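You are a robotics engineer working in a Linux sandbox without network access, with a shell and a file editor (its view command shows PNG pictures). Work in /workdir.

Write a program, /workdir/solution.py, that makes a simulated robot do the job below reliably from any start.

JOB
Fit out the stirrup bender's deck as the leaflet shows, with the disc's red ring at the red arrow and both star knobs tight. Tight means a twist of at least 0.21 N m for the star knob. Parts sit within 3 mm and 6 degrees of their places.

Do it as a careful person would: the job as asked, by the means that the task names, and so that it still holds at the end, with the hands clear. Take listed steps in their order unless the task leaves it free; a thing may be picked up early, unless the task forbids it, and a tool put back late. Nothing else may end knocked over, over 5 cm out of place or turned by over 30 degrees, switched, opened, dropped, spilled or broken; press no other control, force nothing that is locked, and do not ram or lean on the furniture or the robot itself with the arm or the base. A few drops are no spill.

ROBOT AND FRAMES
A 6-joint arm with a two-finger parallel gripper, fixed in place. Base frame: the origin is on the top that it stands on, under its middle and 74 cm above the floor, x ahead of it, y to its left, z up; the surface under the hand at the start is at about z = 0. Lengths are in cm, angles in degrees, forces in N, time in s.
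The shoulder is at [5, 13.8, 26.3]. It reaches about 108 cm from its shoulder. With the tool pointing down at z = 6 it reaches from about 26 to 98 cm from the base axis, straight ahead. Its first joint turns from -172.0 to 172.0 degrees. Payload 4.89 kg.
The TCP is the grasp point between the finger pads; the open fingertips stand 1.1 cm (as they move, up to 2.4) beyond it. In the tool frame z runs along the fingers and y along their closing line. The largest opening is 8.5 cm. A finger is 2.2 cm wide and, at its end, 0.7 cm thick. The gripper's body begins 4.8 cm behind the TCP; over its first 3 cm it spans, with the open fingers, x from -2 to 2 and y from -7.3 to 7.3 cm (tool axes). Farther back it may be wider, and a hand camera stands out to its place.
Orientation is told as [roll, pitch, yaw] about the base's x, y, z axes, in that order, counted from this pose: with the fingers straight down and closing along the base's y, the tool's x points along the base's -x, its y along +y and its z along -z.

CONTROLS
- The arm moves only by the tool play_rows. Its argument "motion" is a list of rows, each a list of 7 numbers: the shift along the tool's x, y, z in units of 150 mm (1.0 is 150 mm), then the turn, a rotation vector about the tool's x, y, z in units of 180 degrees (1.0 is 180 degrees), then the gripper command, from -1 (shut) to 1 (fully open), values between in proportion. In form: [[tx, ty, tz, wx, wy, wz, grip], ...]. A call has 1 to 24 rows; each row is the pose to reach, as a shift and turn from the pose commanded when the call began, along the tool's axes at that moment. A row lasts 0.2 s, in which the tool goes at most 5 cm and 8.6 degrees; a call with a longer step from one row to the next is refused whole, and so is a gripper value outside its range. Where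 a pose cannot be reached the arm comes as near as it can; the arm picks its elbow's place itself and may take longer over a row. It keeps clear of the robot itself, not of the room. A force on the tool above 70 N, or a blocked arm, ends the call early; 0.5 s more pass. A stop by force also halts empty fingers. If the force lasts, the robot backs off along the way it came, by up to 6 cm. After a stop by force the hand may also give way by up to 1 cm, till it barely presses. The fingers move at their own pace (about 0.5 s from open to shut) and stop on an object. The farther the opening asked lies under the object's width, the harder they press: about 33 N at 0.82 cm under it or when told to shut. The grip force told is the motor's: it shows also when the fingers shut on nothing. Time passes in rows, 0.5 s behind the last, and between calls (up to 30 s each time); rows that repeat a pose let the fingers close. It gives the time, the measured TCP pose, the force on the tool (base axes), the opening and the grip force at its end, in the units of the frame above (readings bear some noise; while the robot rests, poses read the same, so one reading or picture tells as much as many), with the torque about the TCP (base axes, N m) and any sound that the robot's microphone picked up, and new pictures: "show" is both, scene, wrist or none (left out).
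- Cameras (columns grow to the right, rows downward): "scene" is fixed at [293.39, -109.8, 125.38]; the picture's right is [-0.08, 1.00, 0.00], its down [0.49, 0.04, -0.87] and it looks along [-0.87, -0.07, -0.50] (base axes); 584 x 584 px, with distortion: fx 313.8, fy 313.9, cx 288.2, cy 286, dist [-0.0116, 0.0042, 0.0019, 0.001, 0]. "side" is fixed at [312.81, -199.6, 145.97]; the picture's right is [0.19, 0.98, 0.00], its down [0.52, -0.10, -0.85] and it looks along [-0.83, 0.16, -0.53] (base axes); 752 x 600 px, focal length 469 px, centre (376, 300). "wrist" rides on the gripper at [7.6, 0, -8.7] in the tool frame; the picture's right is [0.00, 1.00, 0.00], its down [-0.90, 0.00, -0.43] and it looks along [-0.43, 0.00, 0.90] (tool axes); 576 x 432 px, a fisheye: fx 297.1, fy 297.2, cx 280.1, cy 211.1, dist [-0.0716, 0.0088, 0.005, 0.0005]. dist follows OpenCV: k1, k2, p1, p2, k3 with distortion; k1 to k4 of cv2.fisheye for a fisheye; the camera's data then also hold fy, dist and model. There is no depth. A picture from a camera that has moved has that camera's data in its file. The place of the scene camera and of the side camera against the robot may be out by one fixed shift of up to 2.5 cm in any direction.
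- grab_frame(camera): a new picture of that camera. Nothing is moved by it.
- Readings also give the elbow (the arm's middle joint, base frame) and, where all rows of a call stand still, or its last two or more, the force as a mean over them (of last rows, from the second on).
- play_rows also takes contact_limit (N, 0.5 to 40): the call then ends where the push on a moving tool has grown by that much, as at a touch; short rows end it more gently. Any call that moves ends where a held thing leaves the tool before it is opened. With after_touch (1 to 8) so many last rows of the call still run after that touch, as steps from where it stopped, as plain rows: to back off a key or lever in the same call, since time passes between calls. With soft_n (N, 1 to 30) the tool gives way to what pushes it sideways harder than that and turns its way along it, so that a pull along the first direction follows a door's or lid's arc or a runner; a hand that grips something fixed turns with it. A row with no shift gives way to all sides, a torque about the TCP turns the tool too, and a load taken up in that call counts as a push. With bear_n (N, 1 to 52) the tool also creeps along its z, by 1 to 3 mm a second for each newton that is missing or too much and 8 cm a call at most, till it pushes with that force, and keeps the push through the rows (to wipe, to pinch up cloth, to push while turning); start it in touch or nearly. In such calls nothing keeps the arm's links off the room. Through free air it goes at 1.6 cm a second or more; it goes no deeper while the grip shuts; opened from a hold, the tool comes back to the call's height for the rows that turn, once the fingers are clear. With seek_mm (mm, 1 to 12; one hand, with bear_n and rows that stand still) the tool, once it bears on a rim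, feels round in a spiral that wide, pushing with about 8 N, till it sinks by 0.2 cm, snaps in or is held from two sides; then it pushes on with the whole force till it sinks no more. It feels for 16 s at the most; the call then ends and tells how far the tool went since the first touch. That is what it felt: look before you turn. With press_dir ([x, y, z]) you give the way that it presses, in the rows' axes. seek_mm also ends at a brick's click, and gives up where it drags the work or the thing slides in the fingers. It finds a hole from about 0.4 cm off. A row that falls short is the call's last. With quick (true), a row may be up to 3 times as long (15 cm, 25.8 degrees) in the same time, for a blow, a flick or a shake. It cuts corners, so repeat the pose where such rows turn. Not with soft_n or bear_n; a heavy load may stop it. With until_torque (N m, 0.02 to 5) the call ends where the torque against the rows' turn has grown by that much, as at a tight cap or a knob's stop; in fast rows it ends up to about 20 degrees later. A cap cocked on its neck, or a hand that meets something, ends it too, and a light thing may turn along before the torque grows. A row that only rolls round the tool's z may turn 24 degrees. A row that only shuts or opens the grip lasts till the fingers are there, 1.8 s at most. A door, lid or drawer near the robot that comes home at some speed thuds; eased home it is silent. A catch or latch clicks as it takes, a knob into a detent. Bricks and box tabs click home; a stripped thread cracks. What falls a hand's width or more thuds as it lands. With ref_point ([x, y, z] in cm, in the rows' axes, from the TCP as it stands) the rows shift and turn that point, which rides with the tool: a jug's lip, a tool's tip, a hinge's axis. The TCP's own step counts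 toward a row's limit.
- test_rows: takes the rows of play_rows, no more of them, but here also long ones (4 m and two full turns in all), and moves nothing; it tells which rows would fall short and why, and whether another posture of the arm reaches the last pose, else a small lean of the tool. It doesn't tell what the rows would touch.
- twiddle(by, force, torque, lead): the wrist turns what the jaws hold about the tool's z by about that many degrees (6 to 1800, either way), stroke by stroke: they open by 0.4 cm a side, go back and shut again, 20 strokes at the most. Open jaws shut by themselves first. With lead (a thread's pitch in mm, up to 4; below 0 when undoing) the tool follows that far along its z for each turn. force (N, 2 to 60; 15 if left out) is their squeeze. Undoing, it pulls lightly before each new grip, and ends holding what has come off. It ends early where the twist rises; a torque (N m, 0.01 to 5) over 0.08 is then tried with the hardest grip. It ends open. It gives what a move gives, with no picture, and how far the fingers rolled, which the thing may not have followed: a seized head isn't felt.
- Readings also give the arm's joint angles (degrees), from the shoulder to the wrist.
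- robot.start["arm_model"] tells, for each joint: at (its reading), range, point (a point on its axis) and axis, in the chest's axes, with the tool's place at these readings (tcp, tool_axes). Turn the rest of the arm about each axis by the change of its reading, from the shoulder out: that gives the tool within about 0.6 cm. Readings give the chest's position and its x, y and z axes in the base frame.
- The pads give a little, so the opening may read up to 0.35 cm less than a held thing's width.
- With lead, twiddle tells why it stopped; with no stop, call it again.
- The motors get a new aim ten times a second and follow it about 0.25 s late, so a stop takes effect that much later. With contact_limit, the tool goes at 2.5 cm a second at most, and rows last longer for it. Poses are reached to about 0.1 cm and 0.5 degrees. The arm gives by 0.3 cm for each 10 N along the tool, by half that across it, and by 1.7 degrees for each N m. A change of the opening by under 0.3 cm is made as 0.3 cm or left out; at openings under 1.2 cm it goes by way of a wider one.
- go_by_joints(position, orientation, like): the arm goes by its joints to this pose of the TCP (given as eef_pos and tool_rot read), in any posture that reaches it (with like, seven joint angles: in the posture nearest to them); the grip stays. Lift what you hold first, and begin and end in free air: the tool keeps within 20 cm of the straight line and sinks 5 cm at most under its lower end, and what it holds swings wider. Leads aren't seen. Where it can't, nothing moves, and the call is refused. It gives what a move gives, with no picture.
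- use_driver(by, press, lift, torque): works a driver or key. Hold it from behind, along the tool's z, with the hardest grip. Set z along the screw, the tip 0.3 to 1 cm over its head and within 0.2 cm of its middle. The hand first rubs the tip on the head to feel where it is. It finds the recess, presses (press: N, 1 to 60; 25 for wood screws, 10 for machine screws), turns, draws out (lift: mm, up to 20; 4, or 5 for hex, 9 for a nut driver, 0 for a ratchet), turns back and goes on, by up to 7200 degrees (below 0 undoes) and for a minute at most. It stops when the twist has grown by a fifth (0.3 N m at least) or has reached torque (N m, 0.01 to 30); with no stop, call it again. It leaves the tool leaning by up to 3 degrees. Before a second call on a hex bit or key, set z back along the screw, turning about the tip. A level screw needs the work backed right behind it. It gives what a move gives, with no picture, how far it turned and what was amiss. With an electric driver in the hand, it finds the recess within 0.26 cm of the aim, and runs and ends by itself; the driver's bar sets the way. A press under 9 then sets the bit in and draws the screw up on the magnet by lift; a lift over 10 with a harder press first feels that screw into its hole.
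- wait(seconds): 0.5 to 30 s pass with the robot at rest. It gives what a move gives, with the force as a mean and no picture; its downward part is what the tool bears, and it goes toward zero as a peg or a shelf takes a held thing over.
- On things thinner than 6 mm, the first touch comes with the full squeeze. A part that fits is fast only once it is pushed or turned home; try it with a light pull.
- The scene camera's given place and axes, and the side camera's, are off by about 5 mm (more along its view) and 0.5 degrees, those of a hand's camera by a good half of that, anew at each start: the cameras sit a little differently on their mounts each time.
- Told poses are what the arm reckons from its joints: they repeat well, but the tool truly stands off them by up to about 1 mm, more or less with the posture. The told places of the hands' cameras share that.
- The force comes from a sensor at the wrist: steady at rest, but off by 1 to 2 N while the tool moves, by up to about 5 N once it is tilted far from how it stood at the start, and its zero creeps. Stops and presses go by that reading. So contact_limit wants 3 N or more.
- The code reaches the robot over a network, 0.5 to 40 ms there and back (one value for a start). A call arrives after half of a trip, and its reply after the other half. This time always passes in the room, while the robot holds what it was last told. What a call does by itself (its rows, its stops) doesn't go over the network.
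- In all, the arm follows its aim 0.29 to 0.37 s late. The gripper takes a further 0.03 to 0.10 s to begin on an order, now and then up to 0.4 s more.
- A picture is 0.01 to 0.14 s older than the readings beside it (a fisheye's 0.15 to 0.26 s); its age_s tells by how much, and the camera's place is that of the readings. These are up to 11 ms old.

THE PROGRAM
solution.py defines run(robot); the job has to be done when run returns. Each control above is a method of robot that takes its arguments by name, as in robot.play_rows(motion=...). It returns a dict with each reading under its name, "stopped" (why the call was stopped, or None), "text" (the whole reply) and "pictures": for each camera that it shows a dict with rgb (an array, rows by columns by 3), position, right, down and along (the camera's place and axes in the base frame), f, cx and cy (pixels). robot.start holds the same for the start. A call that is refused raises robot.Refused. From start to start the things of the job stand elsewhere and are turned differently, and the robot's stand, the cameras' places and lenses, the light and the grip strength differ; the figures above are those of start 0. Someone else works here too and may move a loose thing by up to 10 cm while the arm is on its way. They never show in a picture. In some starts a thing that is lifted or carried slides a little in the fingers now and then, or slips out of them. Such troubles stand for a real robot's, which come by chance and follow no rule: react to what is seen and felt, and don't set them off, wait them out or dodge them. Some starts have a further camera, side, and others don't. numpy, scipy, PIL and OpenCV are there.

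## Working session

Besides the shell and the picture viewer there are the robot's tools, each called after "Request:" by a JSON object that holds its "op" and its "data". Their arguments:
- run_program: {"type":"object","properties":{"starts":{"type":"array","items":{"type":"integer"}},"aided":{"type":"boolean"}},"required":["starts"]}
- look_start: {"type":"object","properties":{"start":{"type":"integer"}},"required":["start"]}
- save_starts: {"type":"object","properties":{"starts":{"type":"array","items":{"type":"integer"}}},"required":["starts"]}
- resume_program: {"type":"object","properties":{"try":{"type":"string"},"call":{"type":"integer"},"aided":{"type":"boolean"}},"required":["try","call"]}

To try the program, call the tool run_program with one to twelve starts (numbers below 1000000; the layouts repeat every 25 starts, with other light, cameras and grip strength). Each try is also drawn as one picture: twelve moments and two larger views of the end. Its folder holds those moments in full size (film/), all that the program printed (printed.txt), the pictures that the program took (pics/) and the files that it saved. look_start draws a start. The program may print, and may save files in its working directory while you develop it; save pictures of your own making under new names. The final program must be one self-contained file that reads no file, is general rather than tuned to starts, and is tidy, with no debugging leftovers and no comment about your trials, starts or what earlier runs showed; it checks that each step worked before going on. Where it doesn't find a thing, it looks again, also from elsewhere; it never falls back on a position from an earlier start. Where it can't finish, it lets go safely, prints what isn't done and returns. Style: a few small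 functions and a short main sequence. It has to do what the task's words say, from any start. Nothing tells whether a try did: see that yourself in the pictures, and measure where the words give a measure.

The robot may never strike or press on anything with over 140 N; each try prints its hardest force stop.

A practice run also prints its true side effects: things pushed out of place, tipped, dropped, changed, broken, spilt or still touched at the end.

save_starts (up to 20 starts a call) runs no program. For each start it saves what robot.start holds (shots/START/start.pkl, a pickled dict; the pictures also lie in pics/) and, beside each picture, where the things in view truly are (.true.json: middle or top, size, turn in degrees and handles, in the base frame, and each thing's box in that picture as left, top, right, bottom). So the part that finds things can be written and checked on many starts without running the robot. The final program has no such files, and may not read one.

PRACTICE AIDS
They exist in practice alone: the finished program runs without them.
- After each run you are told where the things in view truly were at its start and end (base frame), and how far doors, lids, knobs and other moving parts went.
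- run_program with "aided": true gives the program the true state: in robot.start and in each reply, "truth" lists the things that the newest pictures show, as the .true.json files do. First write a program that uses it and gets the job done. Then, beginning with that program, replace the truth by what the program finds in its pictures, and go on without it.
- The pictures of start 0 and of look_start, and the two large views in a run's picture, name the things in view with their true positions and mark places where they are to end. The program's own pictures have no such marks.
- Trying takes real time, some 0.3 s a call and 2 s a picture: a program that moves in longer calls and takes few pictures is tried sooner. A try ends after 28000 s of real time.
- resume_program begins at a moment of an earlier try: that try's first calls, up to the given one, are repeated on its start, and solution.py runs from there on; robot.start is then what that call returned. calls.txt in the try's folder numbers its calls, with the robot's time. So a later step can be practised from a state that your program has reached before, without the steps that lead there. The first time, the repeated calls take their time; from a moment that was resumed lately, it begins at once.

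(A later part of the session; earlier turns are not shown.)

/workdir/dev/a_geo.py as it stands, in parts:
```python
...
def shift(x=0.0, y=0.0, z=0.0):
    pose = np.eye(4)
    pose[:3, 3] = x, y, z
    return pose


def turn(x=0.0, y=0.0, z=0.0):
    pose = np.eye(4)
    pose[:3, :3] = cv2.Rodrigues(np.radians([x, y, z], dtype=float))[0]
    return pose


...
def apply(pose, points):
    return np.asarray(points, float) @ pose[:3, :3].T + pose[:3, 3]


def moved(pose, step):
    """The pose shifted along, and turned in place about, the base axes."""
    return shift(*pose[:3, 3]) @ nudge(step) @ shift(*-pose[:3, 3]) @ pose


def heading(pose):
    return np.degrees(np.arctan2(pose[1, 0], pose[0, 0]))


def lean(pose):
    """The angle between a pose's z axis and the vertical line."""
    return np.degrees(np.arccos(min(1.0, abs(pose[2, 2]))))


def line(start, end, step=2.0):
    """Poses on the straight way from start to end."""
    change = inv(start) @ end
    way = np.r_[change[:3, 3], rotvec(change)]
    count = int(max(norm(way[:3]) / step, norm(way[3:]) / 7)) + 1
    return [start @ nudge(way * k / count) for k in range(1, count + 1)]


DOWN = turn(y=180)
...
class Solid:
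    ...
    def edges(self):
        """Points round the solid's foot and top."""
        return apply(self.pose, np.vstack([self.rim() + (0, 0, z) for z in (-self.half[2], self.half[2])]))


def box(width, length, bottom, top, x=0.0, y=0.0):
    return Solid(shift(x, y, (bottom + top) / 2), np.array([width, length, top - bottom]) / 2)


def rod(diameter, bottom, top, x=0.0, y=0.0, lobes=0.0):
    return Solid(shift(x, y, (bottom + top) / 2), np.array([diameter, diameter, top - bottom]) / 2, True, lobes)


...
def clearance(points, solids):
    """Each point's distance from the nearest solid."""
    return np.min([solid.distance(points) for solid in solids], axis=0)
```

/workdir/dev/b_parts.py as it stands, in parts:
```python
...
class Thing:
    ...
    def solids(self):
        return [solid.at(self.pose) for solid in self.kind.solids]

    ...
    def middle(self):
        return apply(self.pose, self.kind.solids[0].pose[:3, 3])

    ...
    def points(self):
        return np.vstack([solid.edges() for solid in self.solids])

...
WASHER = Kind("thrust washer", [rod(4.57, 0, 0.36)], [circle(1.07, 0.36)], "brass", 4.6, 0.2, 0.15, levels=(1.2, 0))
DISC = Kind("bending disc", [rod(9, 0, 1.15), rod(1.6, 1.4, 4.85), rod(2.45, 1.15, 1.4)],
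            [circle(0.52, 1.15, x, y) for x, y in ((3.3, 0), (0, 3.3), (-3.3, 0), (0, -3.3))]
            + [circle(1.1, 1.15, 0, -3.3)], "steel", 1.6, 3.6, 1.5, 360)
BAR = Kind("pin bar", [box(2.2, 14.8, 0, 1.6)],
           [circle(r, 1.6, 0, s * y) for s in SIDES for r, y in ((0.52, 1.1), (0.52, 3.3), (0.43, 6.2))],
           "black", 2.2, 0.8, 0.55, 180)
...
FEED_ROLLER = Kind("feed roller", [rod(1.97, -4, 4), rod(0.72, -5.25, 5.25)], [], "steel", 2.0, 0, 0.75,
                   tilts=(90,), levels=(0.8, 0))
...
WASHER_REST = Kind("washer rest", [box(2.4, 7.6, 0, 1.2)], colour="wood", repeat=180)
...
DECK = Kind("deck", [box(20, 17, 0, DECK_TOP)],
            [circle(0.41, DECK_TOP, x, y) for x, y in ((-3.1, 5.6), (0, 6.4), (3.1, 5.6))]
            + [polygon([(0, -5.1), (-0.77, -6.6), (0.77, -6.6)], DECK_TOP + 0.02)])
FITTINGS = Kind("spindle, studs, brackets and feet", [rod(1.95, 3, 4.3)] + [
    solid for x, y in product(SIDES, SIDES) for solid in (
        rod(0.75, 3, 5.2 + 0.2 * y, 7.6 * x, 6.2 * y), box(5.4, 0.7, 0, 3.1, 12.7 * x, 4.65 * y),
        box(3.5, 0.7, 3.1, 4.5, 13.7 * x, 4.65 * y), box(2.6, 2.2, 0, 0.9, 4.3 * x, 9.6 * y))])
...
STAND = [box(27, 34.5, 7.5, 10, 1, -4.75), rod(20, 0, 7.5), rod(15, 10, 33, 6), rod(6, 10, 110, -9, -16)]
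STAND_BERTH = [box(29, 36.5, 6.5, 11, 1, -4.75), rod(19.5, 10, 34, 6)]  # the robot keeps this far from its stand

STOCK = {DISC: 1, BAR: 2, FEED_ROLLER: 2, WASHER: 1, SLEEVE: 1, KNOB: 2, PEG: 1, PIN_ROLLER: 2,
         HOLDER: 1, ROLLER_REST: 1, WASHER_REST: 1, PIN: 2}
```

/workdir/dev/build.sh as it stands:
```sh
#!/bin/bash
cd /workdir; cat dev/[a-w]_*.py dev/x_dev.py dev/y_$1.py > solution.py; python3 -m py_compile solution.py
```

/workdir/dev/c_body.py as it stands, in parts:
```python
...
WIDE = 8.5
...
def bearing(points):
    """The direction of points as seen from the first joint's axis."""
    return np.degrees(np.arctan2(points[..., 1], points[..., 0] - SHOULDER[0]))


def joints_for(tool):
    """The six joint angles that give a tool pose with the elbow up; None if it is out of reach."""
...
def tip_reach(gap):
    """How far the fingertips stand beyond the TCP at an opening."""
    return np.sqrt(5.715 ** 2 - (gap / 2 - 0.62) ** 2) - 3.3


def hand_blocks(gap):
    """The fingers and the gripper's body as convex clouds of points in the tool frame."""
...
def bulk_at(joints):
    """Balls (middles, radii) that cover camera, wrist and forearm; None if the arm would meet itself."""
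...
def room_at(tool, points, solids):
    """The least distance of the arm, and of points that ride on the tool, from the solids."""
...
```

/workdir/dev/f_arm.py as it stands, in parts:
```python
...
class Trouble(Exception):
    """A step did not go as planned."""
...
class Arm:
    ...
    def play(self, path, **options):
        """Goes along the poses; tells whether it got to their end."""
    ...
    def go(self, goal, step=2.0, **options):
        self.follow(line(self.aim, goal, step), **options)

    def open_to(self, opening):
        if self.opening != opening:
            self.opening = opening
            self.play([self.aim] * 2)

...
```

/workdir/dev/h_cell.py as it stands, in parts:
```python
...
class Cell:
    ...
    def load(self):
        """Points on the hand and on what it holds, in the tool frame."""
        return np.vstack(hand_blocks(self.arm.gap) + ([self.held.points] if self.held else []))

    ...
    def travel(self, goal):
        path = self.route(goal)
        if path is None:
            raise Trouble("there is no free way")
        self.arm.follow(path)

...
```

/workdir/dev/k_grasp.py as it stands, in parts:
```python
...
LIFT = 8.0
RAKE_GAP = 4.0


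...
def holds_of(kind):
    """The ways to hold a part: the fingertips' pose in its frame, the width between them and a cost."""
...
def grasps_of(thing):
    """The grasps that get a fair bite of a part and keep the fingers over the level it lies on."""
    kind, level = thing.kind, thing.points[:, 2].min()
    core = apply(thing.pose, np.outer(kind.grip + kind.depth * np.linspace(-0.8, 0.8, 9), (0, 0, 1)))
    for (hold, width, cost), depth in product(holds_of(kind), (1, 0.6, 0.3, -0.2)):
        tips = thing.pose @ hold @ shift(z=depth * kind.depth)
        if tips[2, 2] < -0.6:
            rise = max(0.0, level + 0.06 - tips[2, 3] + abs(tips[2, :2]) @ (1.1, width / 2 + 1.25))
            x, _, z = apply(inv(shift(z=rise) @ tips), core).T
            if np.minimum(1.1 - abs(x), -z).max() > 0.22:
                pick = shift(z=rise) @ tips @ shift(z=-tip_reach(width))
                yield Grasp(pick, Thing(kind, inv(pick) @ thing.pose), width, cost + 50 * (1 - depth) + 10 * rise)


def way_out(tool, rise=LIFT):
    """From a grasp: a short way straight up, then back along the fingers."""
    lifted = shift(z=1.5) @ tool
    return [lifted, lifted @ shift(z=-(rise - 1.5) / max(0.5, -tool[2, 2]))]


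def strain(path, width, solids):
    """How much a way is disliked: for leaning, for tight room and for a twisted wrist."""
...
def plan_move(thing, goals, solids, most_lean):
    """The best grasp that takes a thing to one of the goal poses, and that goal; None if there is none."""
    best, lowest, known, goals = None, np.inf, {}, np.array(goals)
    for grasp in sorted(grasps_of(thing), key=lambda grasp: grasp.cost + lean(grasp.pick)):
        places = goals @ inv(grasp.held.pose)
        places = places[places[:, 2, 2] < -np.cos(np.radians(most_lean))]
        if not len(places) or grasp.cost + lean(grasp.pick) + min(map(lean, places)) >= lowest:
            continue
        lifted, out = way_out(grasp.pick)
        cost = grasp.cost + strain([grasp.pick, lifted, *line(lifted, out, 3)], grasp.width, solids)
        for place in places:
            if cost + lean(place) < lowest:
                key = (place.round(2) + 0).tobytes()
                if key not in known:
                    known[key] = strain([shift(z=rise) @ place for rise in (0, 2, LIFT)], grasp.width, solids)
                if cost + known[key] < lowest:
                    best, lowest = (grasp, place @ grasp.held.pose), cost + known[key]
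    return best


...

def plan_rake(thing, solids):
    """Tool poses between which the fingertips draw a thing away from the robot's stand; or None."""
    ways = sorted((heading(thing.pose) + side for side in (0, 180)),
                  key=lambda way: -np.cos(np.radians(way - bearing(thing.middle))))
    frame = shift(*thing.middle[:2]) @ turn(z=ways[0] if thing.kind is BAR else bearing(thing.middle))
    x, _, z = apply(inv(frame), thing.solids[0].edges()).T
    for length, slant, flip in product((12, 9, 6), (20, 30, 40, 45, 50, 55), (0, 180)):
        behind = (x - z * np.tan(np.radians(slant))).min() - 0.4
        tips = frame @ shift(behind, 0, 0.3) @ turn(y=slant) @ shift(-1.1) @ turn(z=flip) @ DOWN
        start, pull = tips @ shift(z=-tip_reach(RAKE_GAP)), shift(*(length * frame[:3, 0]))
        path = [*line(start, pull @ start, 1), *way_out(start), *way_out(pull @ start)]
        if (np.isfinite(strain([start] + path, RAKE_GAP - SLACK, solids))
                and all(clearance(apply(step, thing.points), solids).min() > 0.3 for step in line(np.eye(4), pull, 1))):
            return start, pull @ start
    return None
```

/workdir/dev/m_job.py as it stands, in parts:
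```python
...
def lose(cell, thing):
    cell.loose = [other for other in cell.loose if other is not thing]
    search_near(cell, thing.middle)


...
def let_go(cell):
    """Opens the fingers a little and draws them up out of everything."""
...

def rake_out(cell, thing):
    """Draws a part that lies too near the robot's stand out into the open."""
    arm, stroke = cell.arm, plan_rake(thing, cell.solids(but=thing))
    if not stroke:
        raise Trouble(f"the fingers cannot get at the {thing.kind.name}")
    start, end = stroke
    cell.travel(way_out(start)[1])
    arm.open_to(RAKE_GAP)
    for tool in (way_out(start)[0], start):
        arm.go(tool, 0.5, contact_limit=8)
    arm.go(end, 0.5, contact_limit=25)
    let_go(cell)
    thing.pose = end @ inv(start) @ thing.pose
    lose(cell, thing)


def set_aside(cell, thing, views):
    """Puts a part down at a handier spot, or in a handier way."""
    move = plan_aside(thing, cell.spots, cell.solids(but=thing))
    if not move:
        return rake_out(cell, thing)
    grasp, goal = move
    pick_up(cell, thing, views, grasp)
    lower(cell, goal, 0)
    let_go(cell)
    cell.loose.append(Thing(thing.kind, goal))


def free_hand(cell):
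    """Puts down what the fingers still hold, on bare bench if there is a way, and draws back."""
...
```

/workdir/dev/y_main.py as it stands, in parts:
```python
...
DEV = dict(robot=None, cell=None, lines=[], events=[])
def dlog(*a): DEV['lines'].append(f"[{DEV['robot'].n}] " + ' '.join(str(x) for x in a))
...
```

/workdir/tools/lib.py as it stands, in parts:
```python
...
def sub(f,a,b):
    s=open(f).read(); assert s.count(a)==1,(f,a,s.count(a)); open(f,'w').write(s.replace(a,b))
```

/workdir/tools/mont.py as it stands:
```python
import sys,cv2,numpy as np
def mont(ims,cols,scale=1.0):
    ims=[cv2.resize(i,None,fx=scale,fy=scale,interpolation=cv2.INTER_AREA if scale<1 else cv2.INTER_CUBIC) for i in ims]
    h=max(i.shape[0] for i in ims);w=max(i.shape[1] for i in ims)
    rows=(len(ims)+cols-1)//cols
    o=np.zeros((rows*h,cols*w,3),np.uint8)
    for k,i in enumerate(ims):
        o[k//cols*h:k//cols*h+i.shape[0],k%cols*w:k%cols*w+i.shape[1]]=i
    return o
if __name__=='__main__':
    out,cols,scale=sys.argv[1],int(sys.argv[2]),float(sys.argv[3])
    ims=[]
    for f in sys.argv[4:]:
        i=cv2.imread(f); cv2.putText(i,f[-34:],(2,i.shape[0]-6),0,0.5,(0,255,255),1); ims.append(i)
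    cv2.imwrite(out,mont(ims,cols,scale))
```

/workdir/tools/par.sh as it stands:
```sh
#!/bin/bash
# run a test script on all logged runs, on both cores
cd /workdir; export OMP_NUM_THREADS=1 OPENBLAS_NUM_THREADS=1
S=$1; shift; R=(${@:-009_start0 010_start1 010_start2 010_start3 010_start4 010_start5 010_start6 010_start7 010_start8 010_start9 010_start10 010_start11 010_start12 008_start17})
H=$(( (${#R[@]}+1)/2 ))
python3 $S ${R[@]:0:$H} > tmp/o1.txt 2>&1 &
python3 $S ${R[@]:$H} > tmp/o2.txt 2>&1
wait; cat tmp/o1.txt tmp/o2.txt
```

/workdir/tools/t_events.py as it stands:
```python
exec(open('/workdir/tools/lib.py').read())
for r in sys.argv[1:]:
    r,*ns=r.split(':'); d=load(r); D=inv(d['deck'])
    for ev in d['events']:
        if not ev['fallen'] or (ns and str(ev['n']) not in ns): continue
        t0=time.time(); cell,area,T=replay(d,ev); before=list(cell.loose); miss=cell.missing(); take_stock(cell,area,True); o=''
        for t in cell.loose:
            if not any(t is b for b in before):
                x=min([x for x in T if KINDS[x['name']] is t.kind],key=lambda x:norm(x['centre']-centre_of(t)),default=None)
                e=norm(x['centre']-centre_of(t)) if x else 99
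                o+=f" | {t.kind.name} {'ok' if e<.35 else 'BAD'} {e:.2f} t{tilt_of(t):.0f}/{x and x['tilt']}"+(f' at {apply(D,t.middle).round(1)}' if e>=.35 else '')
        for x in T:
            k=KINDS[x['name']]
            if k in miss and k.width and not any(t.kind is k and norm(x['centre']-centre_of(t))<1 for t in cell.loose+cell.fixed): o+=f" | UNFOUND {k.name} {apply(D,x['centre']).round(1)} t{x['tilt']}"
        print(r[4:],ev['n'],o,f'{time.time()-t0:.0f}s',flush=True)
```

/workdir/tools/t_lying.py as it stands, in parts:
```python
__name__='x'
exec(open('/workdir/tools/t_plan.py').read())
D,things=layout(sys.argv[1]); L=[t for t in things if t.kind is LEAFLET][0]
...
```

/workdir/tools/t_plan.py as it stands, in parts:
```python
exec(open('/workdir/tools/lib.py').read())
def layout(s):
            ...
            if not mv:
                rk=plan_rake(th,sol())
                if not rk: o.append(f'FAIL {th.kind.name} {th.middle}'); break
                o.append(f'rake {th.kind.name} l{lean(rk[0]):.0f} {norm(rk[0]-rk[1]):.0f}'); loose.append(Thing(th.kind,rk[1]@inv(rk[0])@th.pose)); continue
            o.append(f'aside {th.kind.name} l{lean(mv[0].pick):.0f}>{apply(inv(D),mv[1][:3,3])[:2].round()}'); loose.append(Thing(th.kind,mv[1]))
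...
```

```bash
cd /workdir && cat > tmp/s.py <<'E'
__name__='x'
exec(open('/workdir/tools/t_plan.py').read())
for run in ('011_start17','010_start5'):
    D,things=layout(run); thing=min([t for t in things if t.kind is BAR],key=lambda t:norm(t.middle)); solids=[s for t in things if t is not thing for s in t.solids]
    ways = sorted((heading(thing.pose) + side for side in (0, 180)), key=lambda way: -np.cos(np.radians(way - bearing(thing.middle))))
    frame = shift(*thing.middle[:2]) @ turn(z=ways[0]); x, _, z = apply(inv(frame), thing.solids[0].edges()).T
    for slant in (35,40,45,50,55,60,65):
        behind = (x - z * np.tan(np.radians(slant))).min() - 0.4
        tips = frame @ shift(behind, 0, 0.3) @ turn(y=slant) @ shift(-1.1) @ DOWN; start=tips @ shift(z=-tip_reach(RAKE_GAP)); o=[]
        hand=np.vstack(hand_blocks(4)); lifted,out=way_out(start)
        for p in [start,lifted,*line(lifted,out,3)]:
            j=joints_for(p); b=None if j is None else bulk_at(j)
            o.append(f'{clearance(apply(p,hand),STAND).min():.1f}/'+('none' if b is None else f'{(clearance(b[0],STAND_BERTH)-b[1]-.5).min():.1f}'))
        print(run,slant,start[:3,3].round(1),*o)
print([(t.kind.name,t.middle.round(1)) for t in things if norm(t.middle-(25.8,22.5,1.4))<12], apply(inv(D),(25.8,22.5,1.4)))
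E
python3 tmp/s.py
```

```text
011_start17 35 [ 3.5 12.3  2.8] 0.1/none -0.2/none 0.3/-1.6 0.2/0.4 1.7/2.6
011_start17 40 [ 3.4 12.3  2.7] 0.4/-0.6 -0.1/-0.7 0.4/0.8 0.7/2.8 2.5/4.9
011_start17 45 [ 3.4 12.2  2.7] 0.3/-0.3 0.0/-0.3 0.7/1.3 0.8/3.0 1.8/5.0 3.4/7.0
011_start17 50 [ 3.4 12.1  2.6] 0.1/0.0 0.1/0.0 0.9/1.9 1.0/3.9 2.6/6.0 4.5/8.3
011_start17 55 [ 3.4 12.   2.5] -0.1/0.2 -0.1/0.2 1.2/2.5 1.3/4.8 3.5/7.2 5.8/9.7
011_start17 60 [ 3.4 11.7  2.4] -0.4/0.3 -0.4/0.2 1.3/2.4 1.4/4.6 2.9/6.8 5.2/9.1 7.4/11.5
011_start17 65 [ 3.3 11.2  2.2] -0.9/0.3 -0.9/-0.0 1.3/2.3 1.6/4.6 2.8/6.9 5.1/9.3 7.4/11.6
010_start5 35 [ 6.6 13.3  2.8] 0.2/none -0.2/none 0.5/-1.2 0.8/0.6 2.2/2.8
010_start5 40 [ 6.6 13.3  2.7] 0.6/-0.3 0.0/-0.3 0.9/1.3 1.3/3.2 3.0/5.4
010_start5 45 [ 6.6 13.2  2.7] 1.0/0.1 0.2/0.1 1.0/1.6 1.2/3.3 2.3/5.2 3.9/7.2
010_start5 50 [ 6.6 13.1  2.6] 1.1/0.3 0.5/0.3 1.3/2.2 1.4/4.1 3.1/6.2 4.9/8.4
010_start5 55 [ 6.7 12.9  2.5] 0.9/0.5 0.7/0.5 1.4/2.7 1.8/4.9 3.9/7.3 6.2/9.8
010_start5 60 [ 6.7 12.6  2.4] 0.7/0.6 0.7/0.5 1.6/2.7 1.8/4.8 3.4/7.0 5.6/9.2 7.7/11.5
010_start5 65 [ 6.9 12.2  2.2] 0.3/0.6 0.3/0.3 1.6/2.5 1.8/4.8 3.3/7.1 5.5/9.3 7.8/11.6
[('thrust washer', array([25.8, 22.5,  1.4])), ('centre sleeve', array([19.3, 24.6,  1.3])), ('washer rest', array([25.8, 22.5,  0.6]))] [-23.26   4.96   1.4 ]
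```

```bash
cd /workdir && python3 - <<'E'
exec(open('/workdir/tools/lib.py').read())
sub('dev/b_parts.py','''STAND_BERTH = [box(29, 36.5, 6.5, 11, 1, -4.75), rod(19.5, 10, 34, 6)]  # the robot keeps this far from its stand''',
'''STAND_BERTH = [box(29.3, 36.8, 6.35, 11, 1, -4.75), rod(22.4, 0, 7.5), rod(19.5, 10, 34, 6)]  # the arm will not enter it''')
f='dev/k_grasp.py'
s=open(f).read(); a=s.index('def plan_rake')
open(f,'w').write(s[:a].replace('RAKE_GAP = 4.0\n','')+'''def plan_rake(thing, gap, solids):
    """The tool's pose and the shift with which the fingertips draw a thing away from the robot's stand; or None.

    They reach behind the thing or, where there is no room for that, bear on its top.
    """
    ways = sorted((heading(thing.pose) + side for side in (0, 180)),
                  key=lambda way: -np.cos(np.radians(way - bearing(thing.middle))))
    ways = ways[:1] if thing.kind is BAR else bearing(thing.middle) + np.array([0, -45, 45, -90, 90, -135, 135, 180])
    for on_top, length, way, slant, flip in product((False, True), (12, 9, 6, 4), ways, range(20, 61, 5), (0, 180)):
        frame = shift(*thing.middle[:2]) @ turn(z=way)
        x, _, z = apply(inv(frame), thing.points).T
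        behind = (x - (z - z.min()) * np.tan(np.radians(slant))).min() - 0.4
        edge = shift(z=z.max() - 0.5) if on_top else shift(behind, 0, z.min() + 0.15)
        start = frame @ edge @ turn(y=slant) @ shift(-1.1) @ turn(z=flip) @ DOWN @ shift(z=-tip_reach(gap))
        pull = shift(*(length * frame[:3, 0]))
        path = [start, *way_out(start), *line(start, pull @ start, 1), *line(*way_out(start), 1), *way_out(pull @ start)]
        room = [clearance(apply(step, thing.points) + (0, 0, 0.3), solids).min() for step in line(np.eye(4), pull, 1)]
        if min(room) > 0.1 and np.isfinite(strain(path, gap, solids)):
            return start, pull
    return None
''')
f='dev/m_job.py'
s=open(f).read(); a=s.index('def rake_out'); b=s.index('def set_aside')
open(f,'w').write(s[:a]+'''def rake_out(cell, thing):
    """Draws a part that the fingers cannot get round out into the open."""
    arm, gap = cell.arm, 1.5 if thing.kind.width > 1.5 else 0.3
    stroke = plan_rake(thing, gap, cell.solids(but=thing))
    if not stroke:
        raise Trouble(f"the fingers cannot get at the {thing.kind.name}")
    start, pull = stroke
    lifted, out = way_out(start)
    cell.travel(out)
    arm.open_to(gap)
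    arm.go(lifted, 0.5, contact_limit=8)
    arm.play(line(lifted, start, 0.15), contact_limit=6)
    arm.go(pull @ arm.aim, 0.5, contact_limit=25)
    let_go(cell)
    thing.pose = pull @ thing.pose
    lose(cell, thing)


'''+s[b:])
sub('tools/t_plan.py',"plan_rake(th,sol())","plan_rake(th,1.5,sol())")
sub('tools/t_plan.py',"{norm(rk[0]-rk[1]):.0f}'); loose.append(Thing(th.kind,rk[1]@inv(rk[0])@th.pose))","z{rk[0][2,3]:.1f} {norm(rk[1][:3,3]):.0f}'); loose.append(Thing(th.kind,rk[1]@th.pose))")
E
cat > tmp/s.py <<'E'
__name__='x'
exec(open('/workdir/tools/t_plan.py').read())
D,things=layout('010_start5'); th=[t for t in things if t.kind is WASHER][0]
sol=STAND+[s for t in things+[Thing(DECK,D),Thing(FITTINGS,D)] if t is not th for s in t.solids]
G=sorted(grasps_of(th),key=lambda g:g.cost+lean(g.pick))
for g in G[:24:2]:
    j=joints_for(g.pick); print(round(heading(g.pick)),g.cost,j is not None and j.round(), j is not None and bulk_at(j) is not None,round(room_at(g.pick,np.vstack(hand_blocks(5.7)),sol),2))
print(heading([t for t in things if t.kind is WASHER_REST][0].pose))
E
python3 tmp/s.py
```

```text
151 0.10000000000000145 [ 22.  18. 157. 175.  90.  51.] True 0.11
-179 0.10000000000000145 [ 22.  18. 157. 175.  90.  21.] True 0.11
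-149 0.10000000000000145 [ 22.  18. 157. 175.  90.  -9.] True 0.11
-119 0.10000000000000145 [ 22.  18. 157. 175.  90. -39.] True 0.11
-74 0.10000000000000145 [ 22.  18. 157. 175.  90. -84.] True 0.11
-44 0.10000000000000145 [  22.   18.  157.  175.   90. -114.] True 0.11
1 0.10000000000000145 [  22.   18.  157.  175.   90. -159.] True 0.11
31 0.10000000000000145 [ 22.  18. 157. 175.  90. 171.] True 0.11
61 0.10000000000000145 [ 22.  18. 157. 175.  90. 141.] True 0.11
91 0.10000000000000145 [ 22.  18. 157. 175.  90. 111.] True 0.11
121 0.10000000000000145 [ 22.  18. 157. 175.  90.  81.] True 0.11
-104 0.10000000000000145 [ 22.  18. 157. 175.  90. -54.] True 0.11
-29.000000000000004
```

```bash
cd /workdir && python3 - <<'E'
exec(open('/workdir/tools/lib.py').read())
f='dev/k_grasp.py'
sub(f,'''    """The grasps that get a fair bite of a part and keep the fingers over the level it lies on."""
    kind, level = thing.kind, thing.points[:, 2].min()
''','''    """The grasps that get a fair bite of a part and keep the fingers over the bench or the level it lies on."""
    kind, foot = thing.kind, thing.points[:, 2].min()
    levels = (foot, 0) if foot > 0.5 else (foot,)
''')
sub(f,'for (hold, width, cost), depth in product(holds_of(kind), (1, 0.6, 0.3, -0.2)):','for (hold, width, cost), depth, level in product(holds_of(kind), (1, 0.6, 0.3, -0.2), levels):')
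sub(f,'for rise in (0, 2, LIFT)]','for rise in (0.2, 2, LIFT)]')
E
tools/par.sh tools/t_plan.py 010_start5 010_start9 011_start17 010_start8 011_start20 010_start4; python3 tools/t_lying.py 010_start1
```

```text
010_start5 17 t12 thrust washer l10 c0 | aside bending disc l30>[  9. -23.] | rake pin bar l35 z3.7 12 | aside pin bar l30>[  9. -23.] | aside pin roller l0>[  9. -23.] | centre sleeve l10 c0
010_start9 17 t9 bending disc l20 c0 | aside pin bar l30>[  9. -25.] | aside stop peg l0>[  9. -25.] | aside collar pin l0>[ 15. -17.]
011_start17 17 t10 bending disc l10 c0 | rake pin bar l40 z3.7 12 | aside pin bar l30>[ 17. -25.]
010_start8 17 t8 bending disc l20 c60 | pin bar l20 c2 | aside collar pin l0>[ 27. -13.]
011_start20 17 t10 aside bending disc l30>[ 23. -21.] | aside collar pin l0>[ 23. -15.] | collar pin l10 c0
010_start4 17 t10 aside bending disc l30>[ 19. -13.] | aside pin roller l0>[ 23. -13.]
star knob 52 seat l52 t0 || FAIL t7 ||
star knob 90 l50w3.2c0>l40 tilt0 seat l0 t1 || l0w2.2c60>l0 tilt90 l50w3.2c0>l40 tilt0 seat l0 t3 ||
star knob 180 l50w3.2c8>l40 tilt90 l50w3.2c0>l40 tilt0 seat l0 t3 || l40w3.2c25>l50 tilt90 l50w3.2c1>l40 tilt0 seat l0 t3 ||
stop peg 90 l50w1.4c9>l40 tilt0 seat l0 t1 || FAIL t2 ||
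stop peg 180 l50w1.4c60>l40 tilt90 l50w1.4c9>l40 tilt0 seat l0 t6 || l50w1.4c60>l40 tilt90 l50w1.4c9>l40 tilt0 seat l0 t3 ||
centre sleeve 90 l50w3.0c0>l40 tilt0 seat l0 t1 || l0w2.5c75>l0 tilt90 l50w3.0c0>l40 tilt0 seat l0 t3 ||
collar pin 94 l49w0.9c11>l45 tilt0 seat l0 t1 || FAIL t1 ||
pin roller 90 l50w2.2c4>l40 tilt0 seat l0 t1 || FAIL t4 ||
feed roller 90 seat l0 t0 || seat l0 t0 ||
thrust washer 0 seat l0 t0 || FAIL t0 ||
```

```bash
cd /workdir && cp dev/y_main.py dev/y_fault.py && cat >> dev/y_fault.py <<'E'

import builtins
def print(*a):
    s = ' '.join(map(str, a))
    (dlog if 'looking again' in s else builtins.print)(s)
FAULT = dict(armed=False, rng=None, p=0.6)
_pick, _fit = pick_up, fit_part
def pick_up(cell, thing, views, grasp):
    _pick(cell, thing, views, grasp)
    if FAULT['armed']:
        FAULT['armed'] = False; rng = FAULT['rng']; arm = cell.arm
        for _ in range(20):
            tilt = rng.uniform(8, 40 if thing.kind not in (DISC, BAR, FEED_ROLLER) else 15); way = rng.uniform(0, 360)
            goal = moved(arm.aim, [0, 0, 0, tilt * np.cos(way), tilt * np.sin(way), 0])
            if room_at(goal, cell.load(), cell.solids()) > 0.7: arm.play(line(arm.aim, goal)); break
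        dlog('INJECT', thing.kind.name, round(tilt))
        arm.open_to(min(WIDE, grasp.width + 3)); arm.play([arm.aim] * 2); arm.open_to(0)
        raise Trouble('injected slip')
def fit_part(cell, seat):
    if FAULT['rng'] is None: FAULT['rng'] = np.random.default_rng(int(abs(cell.mount[0, 3]) * 1e6))
    FAULT['armed'] = FAULT['rng'].random() < (FAULT['p'] if seat.kind not in (DISC, BAR) else 0.3)
    try: _fit(cell, seat)
    except Trouble as e:
        builtins.print('FAILED', seat.kind.name, DEV['robot'].n, e); free_hand(cell)
        if seat.kind in (WASHER, DISC, BAR): raise
        STOCK[seat.kind] -= 1
E
dev/build.sh fault
```

```text
(no output)
```

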